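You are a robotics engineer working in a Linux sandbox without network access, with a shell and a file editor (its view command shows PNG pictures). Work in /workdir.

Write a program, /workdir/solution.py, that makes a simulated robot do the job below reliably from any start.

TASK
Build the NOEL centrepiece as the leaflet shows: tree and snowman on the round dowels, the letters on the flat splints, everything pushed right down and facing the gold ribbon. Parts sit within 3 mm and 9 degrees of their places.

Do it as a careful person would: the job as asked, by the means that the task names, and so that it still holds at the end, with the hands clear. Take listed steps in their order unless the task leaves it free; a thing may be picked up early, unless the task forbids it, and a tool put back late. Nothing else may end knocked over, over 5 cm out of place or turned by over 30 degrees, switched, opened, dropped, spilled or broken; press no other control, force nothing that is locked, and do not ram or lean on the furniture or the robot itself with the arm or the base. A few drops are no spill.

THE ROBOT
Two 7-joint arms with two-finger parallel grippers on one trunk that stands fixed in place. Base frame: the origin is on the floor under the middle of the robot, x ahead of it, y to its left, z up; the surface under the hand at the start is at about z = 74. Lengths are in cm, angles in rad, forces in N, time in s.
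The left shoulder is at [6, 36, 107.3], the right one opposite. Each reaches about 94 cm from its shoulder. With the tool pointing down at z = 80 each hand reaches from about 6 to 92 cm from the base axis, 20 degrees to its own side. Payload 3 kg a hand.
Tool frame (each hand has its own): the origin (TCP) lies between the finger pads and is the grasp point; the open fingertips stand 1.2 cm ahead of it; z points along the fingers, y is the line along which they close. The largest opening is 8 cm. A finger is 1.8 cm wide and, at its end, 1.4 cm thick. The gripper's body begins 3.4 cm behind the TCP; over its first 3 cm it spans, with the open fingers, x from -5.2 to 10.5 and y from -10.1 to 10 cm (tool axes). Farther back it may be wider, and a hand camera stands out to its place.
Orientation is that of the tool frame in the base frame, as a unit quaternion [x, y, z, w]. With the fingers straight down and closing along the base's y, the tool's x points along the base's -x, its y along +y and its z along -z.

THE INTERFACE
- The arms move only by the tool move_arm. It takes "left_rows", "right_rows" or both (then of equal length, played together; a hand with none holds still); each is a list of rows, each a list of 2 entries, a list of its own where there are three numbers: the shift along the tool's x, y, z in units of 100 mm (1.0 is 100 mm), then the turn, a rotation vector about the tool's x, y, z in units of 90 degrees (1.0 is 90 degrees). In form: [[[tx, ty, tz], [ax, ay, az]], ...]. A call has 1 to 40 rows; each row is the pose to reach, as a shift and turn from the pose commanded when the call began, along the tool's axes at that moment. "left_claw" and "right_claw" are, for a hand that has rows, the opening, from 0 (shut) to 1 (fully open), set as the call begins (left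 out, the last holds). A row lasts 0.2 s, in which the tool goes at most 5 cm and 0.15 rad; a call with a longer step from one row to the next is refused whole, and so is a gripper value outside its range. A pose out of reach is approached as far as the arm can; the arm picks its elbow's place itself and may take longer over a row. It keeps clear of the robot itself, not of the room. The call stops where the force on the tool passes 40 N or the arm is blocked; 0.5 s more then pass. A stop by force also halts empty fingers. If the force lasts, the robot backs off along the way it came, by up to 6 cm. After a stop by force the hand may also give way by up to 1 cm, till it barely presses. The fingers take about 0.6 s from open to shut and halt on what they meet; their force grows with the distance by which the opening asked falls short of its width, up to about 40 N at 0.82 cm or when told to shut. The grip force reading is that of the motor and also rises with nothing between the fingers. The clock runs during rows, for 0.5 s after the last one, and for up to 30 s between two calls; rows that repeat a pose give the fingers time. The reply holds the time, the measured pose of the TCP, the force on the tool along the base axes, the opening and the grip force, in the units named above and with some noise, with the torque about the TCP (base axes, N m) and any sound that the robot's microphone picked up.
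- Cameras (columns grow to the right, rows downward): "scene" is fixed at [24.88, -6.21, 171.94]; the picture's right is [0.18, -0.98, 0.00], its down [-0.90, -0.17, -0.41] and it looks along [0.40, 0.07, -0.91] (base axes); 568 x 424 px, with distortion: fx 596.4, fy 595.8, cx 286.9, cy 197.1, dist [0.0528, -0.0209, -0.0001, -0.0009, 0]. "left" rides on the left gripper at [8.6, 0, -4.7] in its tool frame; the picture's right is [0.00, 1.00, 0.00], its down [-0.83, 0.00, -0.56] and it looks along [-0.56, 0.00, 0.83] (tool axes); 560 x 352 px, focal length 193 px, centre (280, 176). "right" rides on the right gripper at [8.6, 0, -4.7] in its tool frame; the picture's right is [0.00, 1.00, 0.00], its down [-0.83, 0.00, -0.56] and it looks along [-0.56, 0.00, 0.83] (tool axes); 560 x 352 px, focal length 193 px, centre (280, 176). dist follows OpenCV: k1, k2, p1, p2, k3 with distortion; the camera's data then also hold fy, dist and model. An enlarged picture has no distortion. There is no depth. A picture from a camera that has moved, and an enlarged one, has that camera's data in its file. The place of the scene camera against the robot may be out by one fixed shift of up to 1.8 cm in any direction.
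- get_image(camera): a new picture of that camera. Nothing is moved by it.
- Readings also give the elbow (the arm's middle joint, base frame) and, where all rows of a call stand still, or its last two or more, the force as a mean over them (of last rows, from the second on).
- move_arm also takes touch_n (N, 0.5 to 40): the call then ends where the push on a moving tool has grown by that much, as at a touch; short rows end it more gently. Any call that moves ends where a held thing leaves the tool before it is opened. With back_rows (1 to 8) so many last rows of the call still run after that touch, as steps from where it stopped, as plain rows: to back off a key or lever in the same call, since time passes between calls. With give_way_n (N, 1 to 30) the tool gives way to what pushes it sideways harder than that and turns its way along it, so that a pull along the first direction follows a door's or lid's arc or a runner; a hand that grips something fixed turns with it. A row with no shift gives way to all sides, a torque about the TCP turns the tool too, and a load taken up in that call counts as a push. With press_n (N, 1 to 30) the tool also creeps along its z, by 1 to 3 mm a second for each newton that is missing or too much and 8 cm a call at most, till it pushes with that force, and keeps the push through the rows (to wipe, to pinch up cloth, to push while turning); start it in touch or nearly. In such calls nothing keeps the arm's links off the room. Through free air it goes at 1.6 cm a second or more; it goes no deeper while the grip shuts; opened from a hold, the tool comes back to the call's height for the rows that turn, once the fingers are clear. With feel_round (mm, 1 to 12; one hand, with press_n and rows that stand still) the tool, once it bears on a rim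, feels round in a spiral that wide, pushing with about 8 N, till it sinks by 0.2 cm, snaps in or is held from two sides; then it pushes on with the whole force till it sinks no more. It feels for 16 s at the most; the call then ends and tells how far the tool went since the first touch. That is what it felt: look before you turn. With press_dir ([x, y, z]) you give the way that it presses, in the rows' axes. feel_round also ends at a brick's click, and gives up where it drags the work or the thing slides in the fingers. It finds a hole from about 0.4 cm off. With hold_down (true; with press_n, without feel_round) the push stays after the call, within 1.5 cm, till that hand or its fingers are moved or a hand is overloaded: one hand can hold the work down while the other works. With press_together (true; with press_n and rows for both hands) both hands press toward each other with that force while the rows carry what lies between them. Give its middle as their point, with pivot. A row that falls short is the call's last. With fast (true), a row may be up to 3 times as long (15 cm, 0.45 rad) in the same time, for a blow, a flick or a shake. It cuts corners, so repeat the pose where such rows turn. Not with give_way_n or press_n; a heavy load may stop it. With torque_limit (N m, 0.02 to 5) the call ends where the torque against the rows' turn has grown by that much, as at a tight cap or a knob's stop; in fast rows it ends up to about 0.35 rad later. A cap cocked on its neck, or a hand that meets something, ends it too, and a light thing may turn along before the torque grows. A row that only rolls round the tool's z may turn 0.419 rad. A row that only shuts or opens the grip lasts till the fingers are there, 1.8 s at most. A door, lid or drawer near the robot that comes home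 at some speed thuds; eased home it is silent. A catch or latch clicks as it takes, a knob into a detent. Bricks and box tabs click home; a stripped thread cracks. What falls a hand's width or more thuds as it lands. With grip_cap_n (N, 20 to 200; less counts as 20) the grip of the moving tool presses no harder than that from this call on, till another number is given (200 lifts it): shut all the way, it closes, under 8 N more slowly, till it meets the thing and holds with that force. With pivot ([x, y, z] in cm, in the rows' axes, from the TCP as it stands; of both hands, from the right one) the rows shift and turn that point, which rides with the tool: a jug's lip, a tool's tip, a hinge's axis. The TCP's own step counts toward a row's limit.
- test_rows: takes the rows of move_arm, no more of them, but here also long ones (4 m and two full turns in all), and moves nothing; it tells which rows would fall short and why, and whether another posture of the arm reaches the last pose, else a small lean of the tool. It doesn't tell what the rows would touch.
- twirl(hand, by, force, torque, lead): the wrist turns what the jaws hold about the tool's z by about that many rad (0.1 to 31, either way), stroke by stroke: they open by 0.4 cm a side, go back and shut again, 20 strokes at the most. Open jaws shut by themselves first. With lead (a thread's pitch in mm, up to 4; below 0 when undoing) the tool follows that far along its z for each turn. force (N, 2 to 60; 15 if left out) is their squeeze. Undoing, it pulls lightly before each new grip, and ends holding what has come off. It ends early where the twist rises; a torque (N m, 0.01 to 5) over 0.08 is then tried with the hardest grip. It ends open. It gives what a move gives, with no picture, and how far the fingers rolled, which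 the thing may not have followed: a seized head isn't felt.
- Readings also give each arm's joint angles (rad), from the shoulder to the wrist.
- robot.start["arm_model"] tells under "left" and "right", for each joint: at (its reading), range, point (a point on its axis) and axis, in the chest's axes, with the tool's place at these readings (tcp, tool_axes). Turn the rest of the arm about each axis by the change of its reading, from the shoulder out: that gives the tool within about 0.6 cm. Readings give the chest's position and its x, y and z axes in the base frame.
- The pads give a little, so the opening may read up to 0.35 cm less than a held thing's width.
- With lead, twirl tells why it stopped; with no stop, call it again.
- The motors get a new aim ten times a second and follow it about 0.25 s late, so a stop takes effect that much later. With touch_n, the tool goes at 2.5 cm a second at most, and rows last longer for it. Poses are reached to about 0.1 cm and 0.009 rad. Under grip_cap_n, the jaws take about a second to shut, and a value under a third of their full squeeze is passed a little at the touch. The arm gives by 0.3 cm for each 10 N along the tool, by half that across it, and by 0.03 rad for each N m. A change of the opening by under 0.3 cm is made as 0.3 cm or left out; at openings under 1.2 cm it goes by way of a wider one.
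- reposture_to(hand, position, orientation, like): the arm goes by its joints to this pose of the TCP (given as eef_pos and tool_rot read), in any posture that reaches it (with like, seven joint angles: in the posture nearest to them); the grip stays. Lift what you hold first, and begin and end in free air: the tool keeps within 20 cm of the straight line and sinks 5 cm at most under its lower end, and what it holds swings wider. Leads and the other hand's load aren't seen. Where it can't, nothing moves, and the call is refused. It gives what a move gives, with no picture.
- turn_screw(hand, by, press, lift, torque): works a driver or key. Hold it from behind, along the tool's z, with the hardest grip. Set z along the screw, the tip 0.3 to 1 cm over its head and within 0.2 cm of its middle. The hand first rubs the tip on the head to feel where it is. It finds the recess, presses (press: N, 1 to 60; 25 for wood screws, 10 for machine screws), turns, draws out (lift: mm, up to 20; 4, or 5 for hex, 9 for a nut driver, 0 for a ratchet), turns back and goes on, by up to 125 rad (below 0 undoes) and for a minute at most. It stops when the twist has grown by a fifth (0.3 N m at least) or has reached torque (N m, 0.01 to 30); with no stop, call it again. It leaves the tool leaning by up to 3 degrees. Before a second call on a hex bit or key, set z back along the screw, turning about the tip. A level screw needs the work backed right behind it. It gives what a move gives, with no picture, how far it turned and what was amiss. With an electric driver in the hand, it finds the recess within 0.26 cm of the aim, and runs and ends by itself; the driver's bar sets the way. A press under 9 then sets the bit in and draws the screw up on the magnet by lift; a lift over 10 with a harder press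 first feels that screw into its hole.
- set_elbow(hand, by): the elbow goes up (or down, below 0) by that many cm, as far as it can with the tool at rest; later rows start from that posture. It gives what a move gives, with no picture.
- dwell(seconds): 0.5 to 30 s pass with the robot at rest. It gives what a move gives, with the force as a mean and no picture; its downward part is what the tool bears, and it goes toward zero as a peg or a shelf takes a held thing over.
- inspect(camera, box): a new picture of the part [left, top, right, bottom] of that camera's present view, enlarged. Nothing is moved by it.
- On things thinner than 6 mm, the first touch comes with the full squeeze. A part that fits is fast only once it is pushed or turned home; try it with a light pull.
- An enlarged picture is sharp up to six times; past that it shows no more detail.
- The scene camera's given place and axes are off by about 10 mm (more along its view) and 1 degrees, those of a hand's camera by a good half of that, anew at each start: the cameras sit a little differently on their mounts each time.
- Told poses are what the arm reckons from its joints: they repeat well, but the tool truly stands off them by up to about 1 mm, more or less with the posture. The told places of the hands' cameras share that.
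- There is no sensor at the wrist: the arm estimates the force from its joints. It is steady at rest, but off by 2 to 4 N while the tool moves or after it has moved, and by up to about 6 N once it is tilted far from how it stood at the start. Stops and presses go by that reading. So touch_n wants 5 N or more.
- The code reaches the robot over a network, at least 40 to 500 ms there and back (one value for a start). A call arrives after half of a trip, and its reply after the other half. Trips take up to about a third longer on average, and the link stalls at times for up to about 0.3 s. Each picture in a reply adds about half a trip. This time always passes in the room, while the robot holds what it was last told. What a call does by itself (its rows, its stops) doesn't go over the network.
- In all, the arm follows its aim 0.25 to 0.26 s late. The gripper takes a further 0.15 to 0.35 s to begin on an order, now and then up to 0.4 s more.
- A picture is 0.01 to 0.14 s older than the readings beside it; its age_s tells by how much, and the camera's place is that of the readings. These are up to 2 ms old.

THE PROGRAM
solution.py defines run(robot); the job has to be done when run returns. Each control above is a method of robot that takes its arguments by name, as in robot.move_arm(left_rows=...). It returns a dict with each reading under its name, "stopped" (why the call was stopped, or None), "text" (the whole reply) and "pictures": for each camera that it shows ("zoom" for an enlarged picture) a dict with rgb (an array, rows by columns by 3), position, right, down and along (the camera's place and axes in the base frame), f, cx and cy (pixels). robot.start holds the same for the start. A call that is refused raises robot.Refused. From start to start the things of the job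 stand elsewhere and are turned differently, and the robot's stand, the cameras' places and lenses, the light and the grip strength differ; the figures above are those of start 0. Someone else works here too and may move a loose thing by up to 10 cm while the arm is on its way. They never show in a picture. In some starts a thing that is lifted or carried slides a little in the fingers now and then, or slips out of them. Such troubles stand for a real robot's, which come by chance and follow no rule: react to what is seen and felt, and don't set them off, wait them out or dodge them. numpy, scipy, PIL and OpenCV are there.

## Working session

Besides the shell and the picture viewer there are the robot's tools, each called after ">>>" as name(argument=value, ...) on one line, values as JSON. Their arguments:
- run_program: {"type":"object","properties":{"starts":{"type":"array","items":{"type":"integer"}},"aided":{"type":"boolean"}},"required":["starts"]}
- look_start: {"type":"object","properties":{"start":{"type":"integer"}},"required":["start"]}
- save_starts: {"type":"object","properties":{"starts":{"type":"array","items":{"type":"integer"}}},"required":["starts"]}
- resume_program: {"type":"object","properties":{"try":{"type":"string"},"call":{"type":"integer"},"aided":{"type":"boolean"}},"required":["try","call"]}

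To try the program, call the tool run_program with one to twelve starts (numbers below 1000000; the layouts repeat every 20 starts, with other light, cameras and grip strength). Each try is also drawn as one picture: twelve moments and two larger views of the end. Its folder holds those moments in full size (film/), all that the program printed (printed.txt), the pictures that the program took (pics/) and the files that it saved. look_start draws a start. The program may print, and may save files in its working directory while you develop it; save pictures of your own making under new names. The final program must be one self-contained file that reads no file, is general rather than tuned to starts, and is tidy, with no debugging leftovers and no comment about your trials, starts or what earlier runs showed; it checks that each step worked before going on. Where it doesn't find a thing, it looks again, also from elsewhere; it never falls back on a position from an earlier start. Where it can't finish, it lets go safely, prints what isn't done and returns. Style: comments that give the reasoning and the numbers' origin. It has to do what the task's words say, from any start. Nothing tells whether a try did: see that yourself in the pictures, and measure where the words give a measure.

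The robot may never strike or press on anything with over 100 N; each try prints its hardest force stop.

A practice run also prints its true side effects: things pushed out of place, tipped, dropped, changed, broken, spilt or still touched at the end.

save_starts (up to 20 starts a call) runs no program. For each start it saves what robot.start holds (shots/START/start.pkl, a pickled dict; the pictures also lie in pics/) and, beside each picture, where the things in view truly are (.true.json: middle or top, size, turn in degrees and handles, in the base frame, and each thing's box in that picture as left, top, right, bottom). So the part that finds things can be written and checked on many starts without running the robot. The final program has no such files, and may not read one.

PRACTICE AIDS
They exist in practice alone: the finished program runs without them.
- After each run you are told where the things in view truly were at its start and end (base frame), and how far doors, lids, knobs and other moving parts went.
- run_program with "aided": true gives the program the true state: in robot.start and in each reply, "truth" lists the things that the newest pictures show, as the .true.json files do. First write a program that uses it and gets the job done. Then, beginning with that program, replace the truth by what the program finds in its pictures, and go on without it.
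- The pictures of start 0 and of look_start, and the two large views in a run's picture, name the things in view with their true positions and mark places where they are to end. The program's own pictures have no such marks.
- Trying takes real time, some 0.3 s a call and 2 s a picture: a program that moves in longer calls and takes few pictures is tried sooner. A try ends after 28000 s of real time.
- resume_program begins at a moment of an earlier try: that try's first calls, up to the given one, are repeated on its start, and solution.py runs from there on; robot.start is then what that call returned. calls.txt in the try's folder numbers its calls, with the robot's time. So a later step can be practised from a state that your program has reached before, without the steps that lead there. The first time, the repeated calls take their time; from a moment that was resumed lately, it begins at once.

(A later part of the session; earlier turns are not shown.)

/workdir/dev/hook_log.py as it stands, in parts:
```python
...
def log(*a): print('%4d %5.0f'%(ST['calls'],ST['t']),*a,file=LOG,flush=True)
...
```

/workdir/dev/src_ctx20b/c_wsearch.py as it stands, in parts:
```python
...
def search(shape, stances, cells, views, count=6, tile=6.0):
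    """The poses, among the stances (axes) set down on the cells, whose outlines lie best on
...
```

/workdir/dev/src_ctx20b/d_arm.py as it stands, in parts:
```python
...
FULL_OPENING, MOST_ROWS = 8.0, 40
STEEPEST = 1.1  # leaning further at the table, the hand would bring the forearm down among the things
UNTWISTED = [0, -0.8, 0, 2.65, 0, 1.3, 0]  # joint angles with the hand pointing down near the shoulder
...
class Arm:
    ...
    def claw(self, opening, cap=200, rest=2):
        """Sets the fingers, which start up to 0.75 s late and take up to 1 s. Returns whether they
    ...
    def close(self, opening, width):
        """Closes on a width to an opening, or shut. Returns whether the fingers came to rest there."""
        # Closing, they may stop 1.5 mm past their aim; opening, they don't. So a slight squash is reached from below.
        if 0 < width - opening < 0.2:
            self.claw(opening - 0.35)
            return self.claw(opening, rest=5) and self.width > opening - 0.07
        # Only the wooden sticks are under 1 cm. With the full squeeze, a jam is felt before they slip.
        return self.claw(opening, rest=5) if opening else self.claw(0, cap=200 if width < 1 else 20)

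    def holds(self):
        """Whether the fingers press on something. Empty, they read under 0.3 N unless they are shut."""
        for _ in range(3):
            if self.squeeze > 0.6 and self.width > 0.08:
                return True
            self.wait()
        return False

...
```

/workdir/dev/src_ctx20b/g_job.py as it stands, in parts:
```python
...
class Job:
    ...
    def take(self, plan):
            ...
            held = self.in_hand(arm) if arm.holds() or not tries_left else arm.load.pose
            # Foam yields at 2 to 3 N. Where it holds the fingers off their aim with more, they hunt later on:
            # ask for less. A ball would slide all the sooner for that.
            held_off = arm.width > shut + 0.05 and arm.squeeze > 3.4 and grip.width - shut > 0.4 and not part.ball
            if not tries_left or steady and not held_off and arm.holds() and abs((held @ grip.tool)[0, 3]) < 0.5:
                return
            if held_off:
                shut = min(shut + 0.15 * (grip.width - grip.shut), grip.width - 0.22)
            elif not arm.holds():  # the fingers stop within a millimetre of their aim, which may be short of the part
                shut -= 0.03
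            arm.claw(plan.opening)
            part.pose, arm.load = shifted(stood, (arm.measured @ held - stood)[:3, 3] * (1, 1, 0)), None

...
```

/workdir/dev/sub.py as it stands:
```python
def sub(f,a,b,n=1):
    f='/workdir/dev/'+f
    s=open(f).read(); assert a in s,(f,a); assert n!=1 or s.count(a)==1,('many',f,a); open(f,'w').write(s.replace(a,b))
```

```bash
cd /workdir/dev; cat > t.py <<'EOF'
import glob,re
from collections import defaultdict
import numpy as np
B=defaultdict(list)
for f in sorted(glob.glob('/workdir/runs/06[0-689]_start*/log.txt')):
    cur=None
    for l in open(f):
        m=re.search(r"PICK the (.*?) (left|right) cost",l)
        if m: cur=dict(n=m[1],c=None,end='?',run=f.split('/')[-2]); B[m[1] if len(m[1])>1 else 'letter'].append(cur); continue
        if cur is None: continue
        m=re.search(r"close (\S+) (\w+) (\S+) (\S+)",l)
        if m: cur['c']=(float(m[1]),float(m[3]),float(m[4]))
        if 'MISHAP' in l: cur['end']='drop' if ('not in the hand' in l or 'left the tool' in l or 'not in its place' in l) else 'other'; cur=None
        elif 'let go' in l: cur['end']='ok'; cur=None
        elif 'PRESENT' in l or 'DROPPED' in l: cur['end']='x'; cur=None
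for k,R in B.items():
    R=[r for r in R if r['c'] and r['c'][0]>0]
    if R: print(k,len(R),'N',np.percentile([r['c'][2] for r in R],(2,10,50,90)).round(1),'weak',[(r['c'][2],r['end']) for r in R if r['c'][2]<1.25],'drops',[r['c'][2] for r in R if r['end']=='drop'])
EOF
python t.py
```

```text
largest tier 66 N [1.4 2.  2.7 3.1] weak [] drops [2.5]
large tier 72 N [1.6 1.8 2.7 3.3] weak [(0.1, 'other')] drops []
small tier 75 N [0.1 2.  2.9 4.4] weak [(0.1, 'other'), (0.0, 'other'), (0.1, 'other')] drops []
body 82 N [0.8 1.  1.6 3.5] weak [(0.9, 'ok'), (1.2, 'ok'), (1.2, 'ok'), (1.2, 'ok'), (1.1, 'ok'), (1.2, 'ok'), (1.0, 'ok'), (0.7, 'ok'), (1.2, 'ok'), (1.0, 'ok'), (1.1, 'ok'), (1.0, 'ok'), (0.6, 'ok'), (1.0, 'ok'), (1.0, 'ok'), (1.0, 'ok')] drops [1.3]
head 115 N [1.4 1.8 2.5 4.1] weak [(0.6, 'other')] drops [2.7, 2.5]
hat 61 N [1.7 2.1 2.6 3.2] weak [] drops []
letter 340 N [0.8 1.5 3.  5.9] weak [(1.0, 'ok'), (0.8, 'ok'), (0.8, 'drop'), (1.2, 'ok'), (0.0, 'ok'), (0.8, 'ok'), (0.7, 'ok'), (0.3, 'ok'), (1.0, 'drop'), (0.5, 'ok'), (0.0, 'ok'), (1.2, 'ok'), (1.1, 'ok'), (1.1, 'ok'), (1.1, 'ok'), (0.8, 'drop'), (1.2, 'ok'), (0.9, 'ok')] drops [0.8, 2.2, 5.0, 1.7, 1.0, 6.6, 0.8]
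```

```bash
cd /workdir/dev; cat > e.py <<'EOF'
from sub import sub
sub('src/d_arm.py', '''Returns whether the fingers came to rest there."""''', '''Returns whether the fingers came to rest as they should."""''')
sub('src/d_arm.py', '''            return self.claw(opening, rest=5) and self.width > opening - 0.07
''', '''            return self.claw(opening, rest=5) and self.width > opening - 0.07 and self.squeeze > LEAST_SQUEEZE
''')
sub('src/d_arm.py', '''STEEPEST = 1.1 ''', '''LEAST_SQUEEZE = 1.1  # with less, a letter may slip out on its way
STEEPEST = 1.1 ''')
sub('src/g_job.py', '''            elif not arm.holds():  # the fingers stop within a millimetre of their aim, which may be short of the part
''', '''            elif arm.squeeze < LEAST_SQUEEZE:  # the fingers may stop a millimetre short of their aim
''')
EOF
python e.py; awk 'length>120' src/*.py; ./build.sh; python -m py_compile ../solution.py && echo ok; wc ../solution.py; grep -n -i "log(\|pickle\|open(\|hook\|truth\|debug\|trial\|start[0-9]" ../solution.py; sed -n 1,30p ../solution.py; cp -r src src_ctx20c
```

```text
ok
  2441  17145 134991 ../solution.py
91:# Each paint is a box in log(red / green), log(blue / green) and brightness (the plinth's top is 1).
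394:    logs = np.log(colours + 0.03)
671:    logs = [np.log(v.rgb.min(2).astype(np.float32) + 10) for v in views]
"""Builds the NOEL centrepiece in the leaflet's order."""
import contextlib
import copy
import itertools
from collections import namedtuple

import cv2
import numpy as np
from scipy import linalg, ndimage
from scipy.optimize import least_squares
from scipy.spatial import ConvexHull, KDTree
from scipy.spatial.transform import Rotation

# ---------------------------------------------------------------- geometry
# Lengths are in cm. A pose is a 4 x 4 matrix.

EX, EY, EZ = np.eye(3)


def unit(v):
    return np.asarray(v, float) / max(np.linalg.norm(v), 1e-12)


def turn(rotvec):
    return Rotation.from_rotvec(np.asarray(rotvec, float)).as_matrix()


def rotvec_of(matrix):
    return Rotation.from_matrix(matrix[:3, :3]).as_rotvec()
```

>>> run_program(starts=[177,178,179,180,181,182,183,184])

```text
start 177: the program ran to its end; ended at 1652 s after 1463 calls; force stops 0; side effects: none; picture: runs/070_start177/film.png
truly, at the start (base frame, cm): round bamboo dowel middle [59.1, 28.9, 80.4], turned -90.0 degrees; round bamboo dowel middle [59.1, 25.0, 80.4], turned -90.0 degrees; flat bamboo splint middle [39.3, 31.8, 76.5], turned -90.0 degrees; flat bamboo splint middle [39.3, 29.2, 76.5], turned -90.0 degrees; flat bamboo splint middle [39.3, 24.0, 76.5], turned -90.0 degrees; largest green tree tier middle [50.8, 19.0, 75.9], turned -90.0 degrees; large green tree tier middle [54.2, 26.0, 75.9], turned 86.0 degrees; small green tree tier middle [33.2, 32.3, 75.7], turned -131.0 degrees; smallest green tree tier middle [42.8, 18.8, 75.9], turned -90.0 degrees; gold tree star middle [46.0, 24.7, 77.1], turned -171.0 degrees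; snowman body middle [71.9, -30.0, 76.2], turned -129.0 degrees; snowman head middle [58.7, -24.5, 76.6], turned -90.0 degrees; black snowman hat middle [62.6, -36.6, 75.9], turned 79.0 degrees; red letter n middle [46.9, -34.8, 78.0], turned 30.0 degrees; red letter o middle [38.1, -21.7, 78.0], turned -13.0 degrees; red letter e middle [38.8, -30.2, 78.0], turned 20.0 degrees
truly, at the end (base frame, cm): flat bamboo splint middle [42.3, -9.1, 77.2], turned 90.0 degrees; largest green tree tier middle [48.4, 7.2, 78.7], turned -97.0 degrees; large green tree tier middle [48.4, 7.2, 80.7], turned 38.0 degrees; small green tree tier middle [48.4, 7.2, 82.7], turned 60.0 degrees; smallest green tree tier middle [48.4, 7.2, 84.7], turned -75.0 degrees; gold tree star middle [48.3, 7.2, 87.9], turned 90.0 degrees; snowman body middle [48.5, -7.2, 79.9], turned -90.0 degrees; snowman head middle [47.9, -7.2, 83.9], turned -90.0 degrees; black snowman hat middle [48.5, -7.1, 86.7], turned 104.0 degrees; red letter n middle [42.2, 8.9, 80.8], turned -90.0 degrees; red letter o middle [42.3, 2.5, 80.8], turned -90.0 degrees; red letter e middle [42.3, -3.4, 80.8], turned -90.0 degrees; red letter l middle [42.2, -9.1, 80.8], turned -90.0 degrees
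The centrepiece is built.

start 178: the program ran to its end; ended at 1760 s after 1519 calls; force stops 0; side effects: none; picture: runs/070_start178/film.png
truly, at the start (base frame, cm): round bamboo dowel middle [59.1, 23.9, 80.4], turned -90.0 degrees; round bamboo dowel middle [59.1, 20.0, 80.4], turned -90.0 degrees; largest green tree tier middle [50.8, 14.0, 75.9], turned -90.0 degrees; large green tree tier middle [45.3, 23.1, 75.9], turned 180.0 degrees; small green tree tier middle [33.2, 30.7, 75.7], turned -88.0 degrees; smallest green tree tier middle [42.8, 13.8, 75.9], turned -90.0 degrees; gold tree star middle [59.2, 12.0, 77.1], turned -90.0 degrees; snowman body middle [57.6, -18.1, 77.1], turned -165.0 degrees; snowman head middle [61.8, -30.7, 76.6], turned -173.0 degrees; black snowman hat middle [62.1, -36.9, 75.9], turned 167.0 degrees; red letter n middle [51.4, -34.4, 78.0], turned 173.0 degrees; red letter o middle [44.5, -27.9, 78.0], turned -12.0 degrees; red letter e middle [44.3, -41.2, 78.0], turned -127.0 degrees; red letter l middle [53.0, -25.1, 78.0], turned -143.0 degrees; centrepiece leaflet middle [77.4, -9.3, 87.3], turned -96.0 degrees; white foam plinth middle [45.8, -5.0, 76.3], turned -90.0 degrees
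truly, at the end (base frame, cm): flat bamboo splint middle [42.2, -14.1, 77.2], turned 90.0 degrees; largest green tree tier middle [48.3, 2.2, 78.7], turned -108.0 degrees; large green tree tier middle [48.3, 2.2, 80.7], turned 117.0 degrees; small green tree tier middle [48.3, 2.2, 82.7], turned 162.0 degrees; smallest green tree tier middle [48.3, 2.2, 84.7], turned -92.0 degrees; gold tree star middle [48.3, 2.2, 87.9], turned -92.0 degrees; snowman body middle [48.3, -12.2, 79.9], turned -94.0 degrees; snowman head middle [47.8, -12.2, 83.9], turned -90.0 degrees; black snowman hat middle [48.3, -12.2, 86.7], turned -151.0 degrees; red letter n middle [42.2, 3.8, 80.8], turned -90.0 degrees; red letter o middle [42.2, -2.4, 80.8], turned 91.0 degrees; red letter e middle [42.2, -8.4, 80.8], turned -90.0 degrees; red letter l middle [42.2, -14.1, 80.8], turned -90.0 degrees
The centrepiece is built.

start 179: the program ran to its end; ended at 1804 s after 1545 calls; force stops 0; side effects: none; picture: runs/070_start179/film.png
truly, at the start (base frame, cm): round bamboo dowel middle [54.1, 28.9, 80.4], turned -90.0 degrees; round bamboo dowel middle [54.3, 25.1, 80.4], turned -90.0 degrees; flat bamboo splint middle [34.3, 31.8, 76.5], turned -90.0 degrees; flat bamboo splint middle [34.3, 29.2, 76.5], turned -90.0 degrees; flat bamboo splint middle [34.3, 26.6, 76.5], turned -90.0 degrees; flat bamboo splint middle [34.3, 24.0, 76.5], turned -90.0 degrees; largest green tree tier middle [45.8, 19.0, 75.9], turned -90.0 degrees; large green tree tier middle [39.4, 34.0, 75.9], turned 70.0 degrees; small green tree tier middle [27.8, 28.3, 75.6], turned 137.0 degrees; smallest green tree tier middle [37.7, 21.4, 75.9], turned -124.0 degrees; gold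 tree star middle [54.2, 17.0, 77.1], turned -90.0 degrees; snowman body middle [52.2, -11.5, 77.1], turned 28.0 degrees; snowman head middle [59.0, -34.7, 76.6], turned 33.0 degrees; black snowman hat middle [31.6, -30.2, 75.9], turned 177.0 degrees; red letter n middle [41.3, -31.1, 78.0], turned -134.0 degrees; red letter o middle [36.1, -23.3, 78.0], turned 174.0 degrees
truly, at the end (base frame, cm): largest green tree tier middle [43.4, 7.2, 78.7], turned -110.0 degrees; large green tree tier middle [43.4, 7.2, 80.7], turned -12.0 degrees; small green tree tier middle [43.4, 7.2, 82.7], turned 33.0 degrees; smallest green tree tier middle [43.4, 7.2, 84.7], turned -153.0 degrees; gold tree star middle [43.4, 7.2, 87.9], turned -90.0 degrees; snowman body middle [43.4, -7.2, 79.9], turned -90.0 degrees; snowman head middle [42.9, -7.2, 83.9], turned -90.0 degrees; black snowman hat middle [43.4, -7.2, 86.7], turned -45.0 degrees; red letter n middle [37.2, 8.8, 80.8], turned -90.0 degrees; red letter o middle [37.2, 2.6, 80.8], turned 90.0 degrees; red letter e middle [37.2, -3.4, 80.8], turned -90.0 degrees; red letter l middle [37.3, -9.2, 80.8], turned -90.0 degrees
the hat: it has moved
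The centrepiece is built.

start 180: the program ran to its end; ended at 2031 s after 1734 calls; force stops 0; side effects: none; picture: runs/070_start180/film.png
truly, at the start (base frame, cm): round bamboo dowel middle [74.1, 23.9, 80.4], turned -90.0 degrees; round bamboo dowel middle [74.3, 20.1, 80.4], turned -90.0 degrees; flat bamboo splint middle [54.3, 21.6, 76.5], turned -90.0 degrees; flat bamboo splint middle [54.3, 19.0, 76.5], turned -90.0 degrees; largest green tree tier middle [65.8, 14.0, 75.9], turned -90.0 degrees; large green tree tier middle [48.1, 20.3, 75.7], turned 165.0 degrees; small green tree tier middle [68.3, 23.6, 75.9], turned 31.0 degrees; smallest green tree tier middle [60.3, 19.5, 75.9], turned -107.0 degrees; gold tree star middle [74.2, 12.0, 77.1], turned -90.0 degrees; snowman body middle [74.2, -21.5, 77.1], turned -90.0 degrees; snowman head middle [67.8, -34.7, 76.6], turned 95.0 degrees; black snowman hat middle [63.3, -42.0, 75.9], turned 147.0 degrees; red letter n middle [60.4, -30.0, 78.0], turned 110.0 degrees; red letter o middle [56.3, -25.4, 78.0], turned -90.0 degrees; red letter e middle [55.2, -33.6, 78.0], turned 61.0 degrees; red letter l middle [68.7, -27.1, 78.0], turned -161.0 degrees
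truly, at the end (base frame, cm): flat bamboo splint middle [57.3, -2.5, 77.2], turned -90.0 degrees; flat bamboo splint middle [57.3, 5.6, 77.2], turned -89.0 degrees; flat bamboo splint middle [57.3, -14.2, 77.2], turned -90.0 degrees; largest green tree tier middle [63.5, 2.1, 78.7], turned -102.0 degrees; large green tree tier middle [63.5, 2.1, 80.7], turned -55.0 degrees; small green tree tier middle [63.5, 2.1, 82.7], turned -10.0 degrees; smallest green tree tier middle [63.5, 2.1, 84.7], turned -61.0 degrees; gold tree star middle [63.5, 2.1, 87.9], turned -90.0 degrees; snowman body middle [63.5, -12.2, 79.9], turned -90.0 degrees; snowman head middle [62.9, -12.2, 83.9], turned -90.0 degrees; black snowman hat middle [63.5, -12.2, 86.7], turned 118.0 degrees; red letter n middle [57.3, 3.8, 80.8], turned -90.0 degrees; red letter o middle [57.3, -2.5, 80.8], turned -90.0 degrees; red letter e middle [57.2, -8.5, 80.8], turned -90.0 degrees; red letter l middle [57.3, -14.2, 80.8], turned -90.0 degrees
the head: it is turned
the head: it is turned
the E: it is not in the hand
The centrepiece is built.

start 181: the program ran to its end; ended at 1770 s after 1504 calls; force stops 0; side effects: none; picture: runs/070_start181/film.png
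truly, at the start (base frame, cm): round bamboo dowel middle [54.1, 33.9, 80.4], turned -90.0 degrees; round bamboo dowel middle [54.1, 30.0, 80.4], turned -90.0 degrees; largest green tree tier middle [45.8, 24.0, 75.9], turned -90.0 degrees; large green tree tier middle [32.9, 43.8, 75.7], turned -178.0 degrees; small green tree tier middle [49.5, 40.6, 75.9], turned -52.0 degrees; smallest green tree tier middle [37.8, 23.8, 75.9], turned -90.0 degrees; gold tree star middle [54.2, 22.0, 77.1], turned -90.0 degrees; snowman body middle [53.7, -8.0, 77.1], turned -103.0 degrees; snowman head middle [42.7, -31.7, 76.6], turned -169.0 degrees; black snowman hat middle [30.4, -24.0, 75.9], turned 77.0 degrees; red letter n middle [45.9, -26.3, 78.0], turned 2.0 degrees; red letter o middle [36.3, -15.4, 78.0], turned -90.0 degrees; red letter e middle [33.8, -32.0, 78.0], turned 1.0 degrees; red letter l middle [46.1, -14.4, 78.0], turned 158.0 degrees; white foam plinth middle [40.8, 5.0, 76.3], turned -90.0 degrees; centrepiece work board middle [43.8, 5.0, 75.6], turned -90.0 degrees
truly, at the end (base frame, cm): largest green tree tier middle [43.4, 12.2, 78.7], turned -135.0 degrees; large green tree tier middle [43.4, 12.1, 80.7], turned 117.0 degrees; small green tree tier middle [43.3, 12.1, 82.7], turned -85.0 degrees; smallest green tree tier middle [43.4, 12.1, 84.7], turned -44.0 degrees; snowman body middle [43.4, -2.2, 79.9], turned -90.0 degrees; snowman head middle [42.9, -2.2, 83.9], turned -90.0 degrees; black snowman hat middle [43.4, -2.2, 86.7], turned 81.0 degrees; red letter n middle [37.2, 13.8, 80.8], turned -90.0 degrees; red letter o middle [37.2, 7.5, 80.8], turned -90.0 degrees; red letter e middle [37.2, 1.5, 80.8], turned -90.0 degrees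; red letter l middle [37.3, -4.2, 80.8], turned -90.0 degrees
the large tier: it has moved
The centrepiece is built.

start 182: the program ran to its end; ended at 1651 s after 1477 calls; force stops 0; side effects: none; picture: runs/070_start182/film.png
truly, at the start (base frame, cm): round bamboo dowel middle [59.1, 18.9, 80.4], turned -90.0 degrees; round bamboo dowel middle [59.1, 15.0, 80.4], turned -90.0 degrees; largest green tree tier middle [50.8, 9.0, 75.9], turned -90.0 degrees; large green tree tier middle [50.8, 17.0, 75.9], turned -90.0 degrees; small green tree tier middle [34.0, 22.7, 75.9], turned -115.0 degrees; smallest green tree tier middle [42.8, 8.8, 75.9], turned -90.0 degrees; gold tree star middle [59.2, 7.0, 77.1], turned -90.0 degrees; snowman body middle [57.5, -28.0, 77.1], turned -166.0 degrees; snowman head middle [44.6, -39.7, 76.6], turned -12.0 degrees; black snowman hat middle [61.9, -39.1, 75.9], turned 73.0 degrees; red letter n middle [52.6, -44.1, 78.0], turned 139.0 degrees; red letter o middle [43.1, -33.2, 78.0], turned -147.0 degrees; red letter e middle [35.9, -44.2, 78.0], turned -106.0 degrees; red letter l middle [53.8, -34.3, 78.0], turned -16.0 degrees; white foam plinth middle [45.8, -10.0, 76.3], turned -90.0 degrees; centrepiece work board middle [48.8, -10.0, 75.6], turned -90.0 degrees
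truly, at the end (base frame, cm): flat bamboo splint middle [42.3, -19.1, 77.2], turned 91.0 degrees; largest green tree tier middle [48.3, -2.8, 78.7], turned -109.0 degrees; large green tree tier middle [48.3, -2.8, 80.7], turned -104.0 degrees; small green tree tier middle [48.4, -2.8, 82.7], turned 172.0 degrees; smallest green tree tier middle [48.4, -2.8, 84.7], turned -75.0 degrees; gold tree star middle [48.4, -2.8, 87.9], turned -90.0 degrees; snowman body middle [48.4, -17.2, 79.9], turned -90.0 degrees; snowman head middle [47.9, -17.2, 83.9], turned -90.0 degrees; black snowman hat middle [48.4, -17.2, 86.7], turned -149.0 degrees; red letter n middle [42.2, -1.2, 80.8], turned -89.0 degrees; red letter o middle [42.1, -7.4, 80.8], turned -90.0 degrees; red letter e middle [42.3, -13.4, 80.8], turned -90.0 degrees; red letter l middle [42.2, -19.2, 80.8], turned -89.0 degrees
The centrepiece is built.

start 183: the program ran to its end; ended at 1982 s after 1587 calls; force stops 0; side effects: none; picture: runs/070_start183/film.png
truly, at the start (base frame, cm): round bamboo dowel middle [74.1, 33.9, 80.4], turned -90.0 degrees; round bamboo dowel middle [74.3, 30.1, 80.4], turned -90.0 degrees; flat bamboo splint middle [54.3, 36.8, 76.5], turned -90.0 degrees; flat bamboo splint middle [54.3, 34.2, 76.5], turned -90.0 degrees; flat bamboo splint middle [54.3, 31.6, 76.5], turned -90.0 degrees; flat bamboo splint middle [54.3, 29.0, 76.5], turned -90.0 degrees; largest green tree tier middle [65.8, 24.0, 75.9], turned -90.0 degrees; large green tree tier middle [77.1, 40.0, 75.9], turned 179.0 degrees; small green tree tier middle [49.9, 31.8, 75.9], turned 159.0 degrees; smallest green tree tier middle [57.5, 25.7, 75.9], turned -25.0 degrees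; gold tree star middle [74.2, 22.0, 77.1], turned -90.0 degrees; snowman body middle [75.4, -7.6, 77.1], turned 138.0 degrees; snowman head middle [56.0, -22.4, 76.6], turned 146.0 degrees; black snowman hat middle [70.5, -27.1, 75.9], turned -113.0 degrees; red letter n middle [64.8, -24.3, 78.0], turned -90.0 degrees; red letter o middle [56.3, -15.3, 78.0], turned -90.0 degrees
truly, at the end (base frame, cm): largest green tree tier middle [63.4, 12.3, 78.7], turned -108.0 degrees; large green tree tier middle [63.4, 12.3, 80.7], turned 160.0 degrees; small green tree tier middle [63.4, 12.3, 82.7], turned 83.0 degrees; smallest green tree tier middle [63.4, 12.3, 84.7], turned -30.0 degrees; gold tree star middle [63.4, 12.3, 87.9], turned 90.0 degrees; snowman body middle [63.4, -2.1, 79.9], turned -90.0 degrees; snowman head middle [62.9, -2.1, 83.9], turned -90.0 degrees; black snowman hat middle [63.4, -2.1, 86.7], turned -108.0 degrees; red letter n middle [57.2, 13.9, 80.8], turned -90.0 degrees; red letter o middle [57.2, 7.6, 80.8], turned -90.0 degrees; red letter e middle [57.3, 1.7, 80.8], turned -90.0 degrees; red letter l middle [57.2, -4.0, 80.8], turned -90.0 degrees
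the star: stopped in row 5 (left hand): the held thing left the tool; the commanded pose is now the measured one
The centrepiece is built.

start 184: the program ran to its end; ended at 1919 s after 1645 calls; force stops 0; side effects: none; picture: runs/070_start184/film.png
truly, at the start (base frame, cm): round bamboo dowel middle [59.1, 18.9, 80.4], turned -90.0 degrees; round bamboo dowel middle [59.1, 15.0, 80.4], turned -90.0 degrees; largest green tree tier middle [50.8, 9.0, 75.9], turned -90.0 degrees; large green tree tier middle [34.9, 27.8, 75.9], turned 79.0 degrees; small green tree tier middle [33.3, -0.6, 75.7], turned -169.0 degrees; smallest green tree tier middle [42.8, 8.8, 75.9], turned -90.0 degrees; gold tree star middle [62.3, 13.7, 77.1], turned 97.0 degrees; snowman body middle [68.3, -35.5, 76.2], turned -165.0 degrees; snowman head middle [54.7, -34.7, 76.6], turned -124.0 degrees; black snowman hat middle [60.2, -46.2, 75.9], turned 101.0 degrees; red letter n middle [49.2, -43.6, 78.0], turned 164.0 degrees; red letter o middle [43.5, -29.1, 78.0], turned -63.0 degrees; red letter e middle [35.9, -46.1, 78.0], turned 28.0 degrees; red letter l middle [50.8, -27.9, 78.0], turned 93.0 degrees; white foam plinth middle [45.8, -10.0, 76.3], turned -90.0 degrees; centrepiece leaflet middle [78.0, -5.6, 87.3], turned -92.0 degrees
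truly, at the end (base frame, cm): flat bamboo splint middle [42.3, -19.1, 77.2], turned 90.0 degrees; largest green tree tier middle [48.4, -2.8, 78.7], turned -109.0 degrees; large green tree tier middle [48.4, -2.8, 80.7], turned -60.0 degrees; small green tree tier middle [48.4, -2.8, 82.7], turned 64.0 degrees; smallest green tree tier middle [48.4, -2.8, 84.7], turned -51.0 degrees; gold tree star middle [48.4, -2.8, 87.9], turned 90.0 degrees; snowman body middle [48.5, -17.2, 79.9], turned -90.0 degrees; snowman head middle [47.9, -17.2, 83.9], turned -90.0 degrees; black snowman hat middle [48.5, -17.2, 86.7], turned 147.0 degrees; red letter n middle [42.2, -1.1, 80.8], turned -90.0 degrees; red letter o middle [42.2, -7.4, 80.8], turned 90.0 degrees; red letter e middle [42.2, -13.4, 80.8], turned -90.0 degrees; red letter l middle [42.3, -19.1, 80.8], turned -90.0 degrees
the O: stopped in row 5 (right hand): the held thing left the tool; the commanded pose is now the measured one
The centrepiece is built.
```

View /workdir/runs/070_start181/film.png

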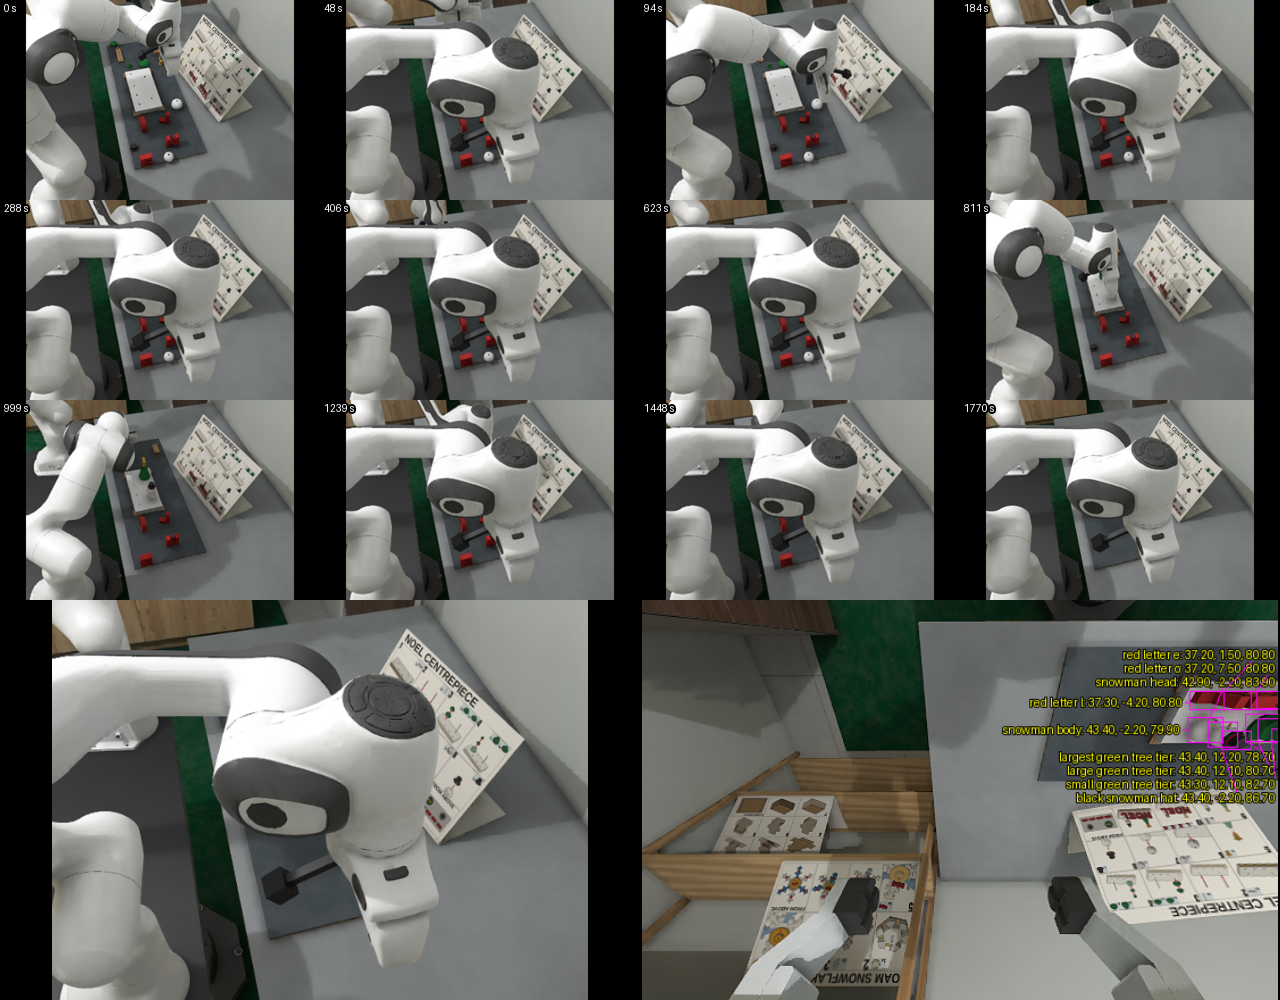

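```bash
cd /workdir/runs/070_start181; ls; ls film; ls pics | wc -l; ls pics | tail -40 | tr '\n' ' '; tail -5 calls.txt | cut -c1-200; cat printed.txt
```

```text
calls.txt
film
film.png
pics
printed.txt
solution.py
00_0s.png
01_48s.png
02_94s.png
03_184s.png
04_288s.png
05_406s.png
06_623s.png
07_811s.png
08_999s.png
09_1239s.png
10_1448s.png
11_1770s.png
874
927_zoom.json 927_zoom.png 930_zoom.json 930_zoom.png 934_zoom.json 934_zoom.png 937_zoom.json 937_zoom.png 942_zoom.json 942_zoom.png 954_zoom.json 954_zoom.png 957_zoom.json 957_zoom.png 960_zoom.json 960_zoom.png 963_zoom.json 963_zoom.png 968_left.json 968_left.png 969_zoom.json 969_zoom.png 972_zoom.json 972_zoom.png 976_zoom.json 976_zoom.png 979_zoom.json 979_zoom.png 982_zoom.json 982_zoom.png 985_zoom.json 985_zoom.png 988_zoom.json 988_zoom.png 991_zoom.json 991_zoom.png 993_zoom.json 993_zoom.png 997_zoom.json 997_zoom.png 1500 1763.2 s test_rows
1501 1764.6 s move_arm
1502 1764.7 s inspect
1503 1765.9 s test_rows
1504 1769.7 s move_arm
the large tier: it has moved
The centrepiece is built.
```

```bash
cd /workdir/runs/070_start181; python - <<'EOF'
import glob,cv2,numpy as np,os
F=sorted(glob.glob('pics/*.png'),key=lambda f:int(os.path.basename(f).split('_')[0]))[-30:]
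F=F[::2]
I=[cv2.resize(cv2.imread(f),(336,211)) for f in F]
cv2.imwrite('/workdir/m181.png',np.vstack([np.hstack(I[k:k+5]) for k in range(0,15,5)])); print(F)
EOF
```

```text
['pics/1474_zoom.png', 'pics/1480_zoom.png', 'pics/1486_zoom.png', 'pics/1493_zoom.png', 'pics/1499_zoom.png', 'pics/1505_zoom.png', 'pics/1511_zoom.png', 'pics/1517_zoom.png', 'pics/1523_zoom.png', 'pics/1532_zoom.png', 'pics/1538_zoom.png', 'pics/1544_zoom.png', 'pics/1550_zoom.png', 'pics/1556_zoom.png', 'pics/1562_zoom.png']
```

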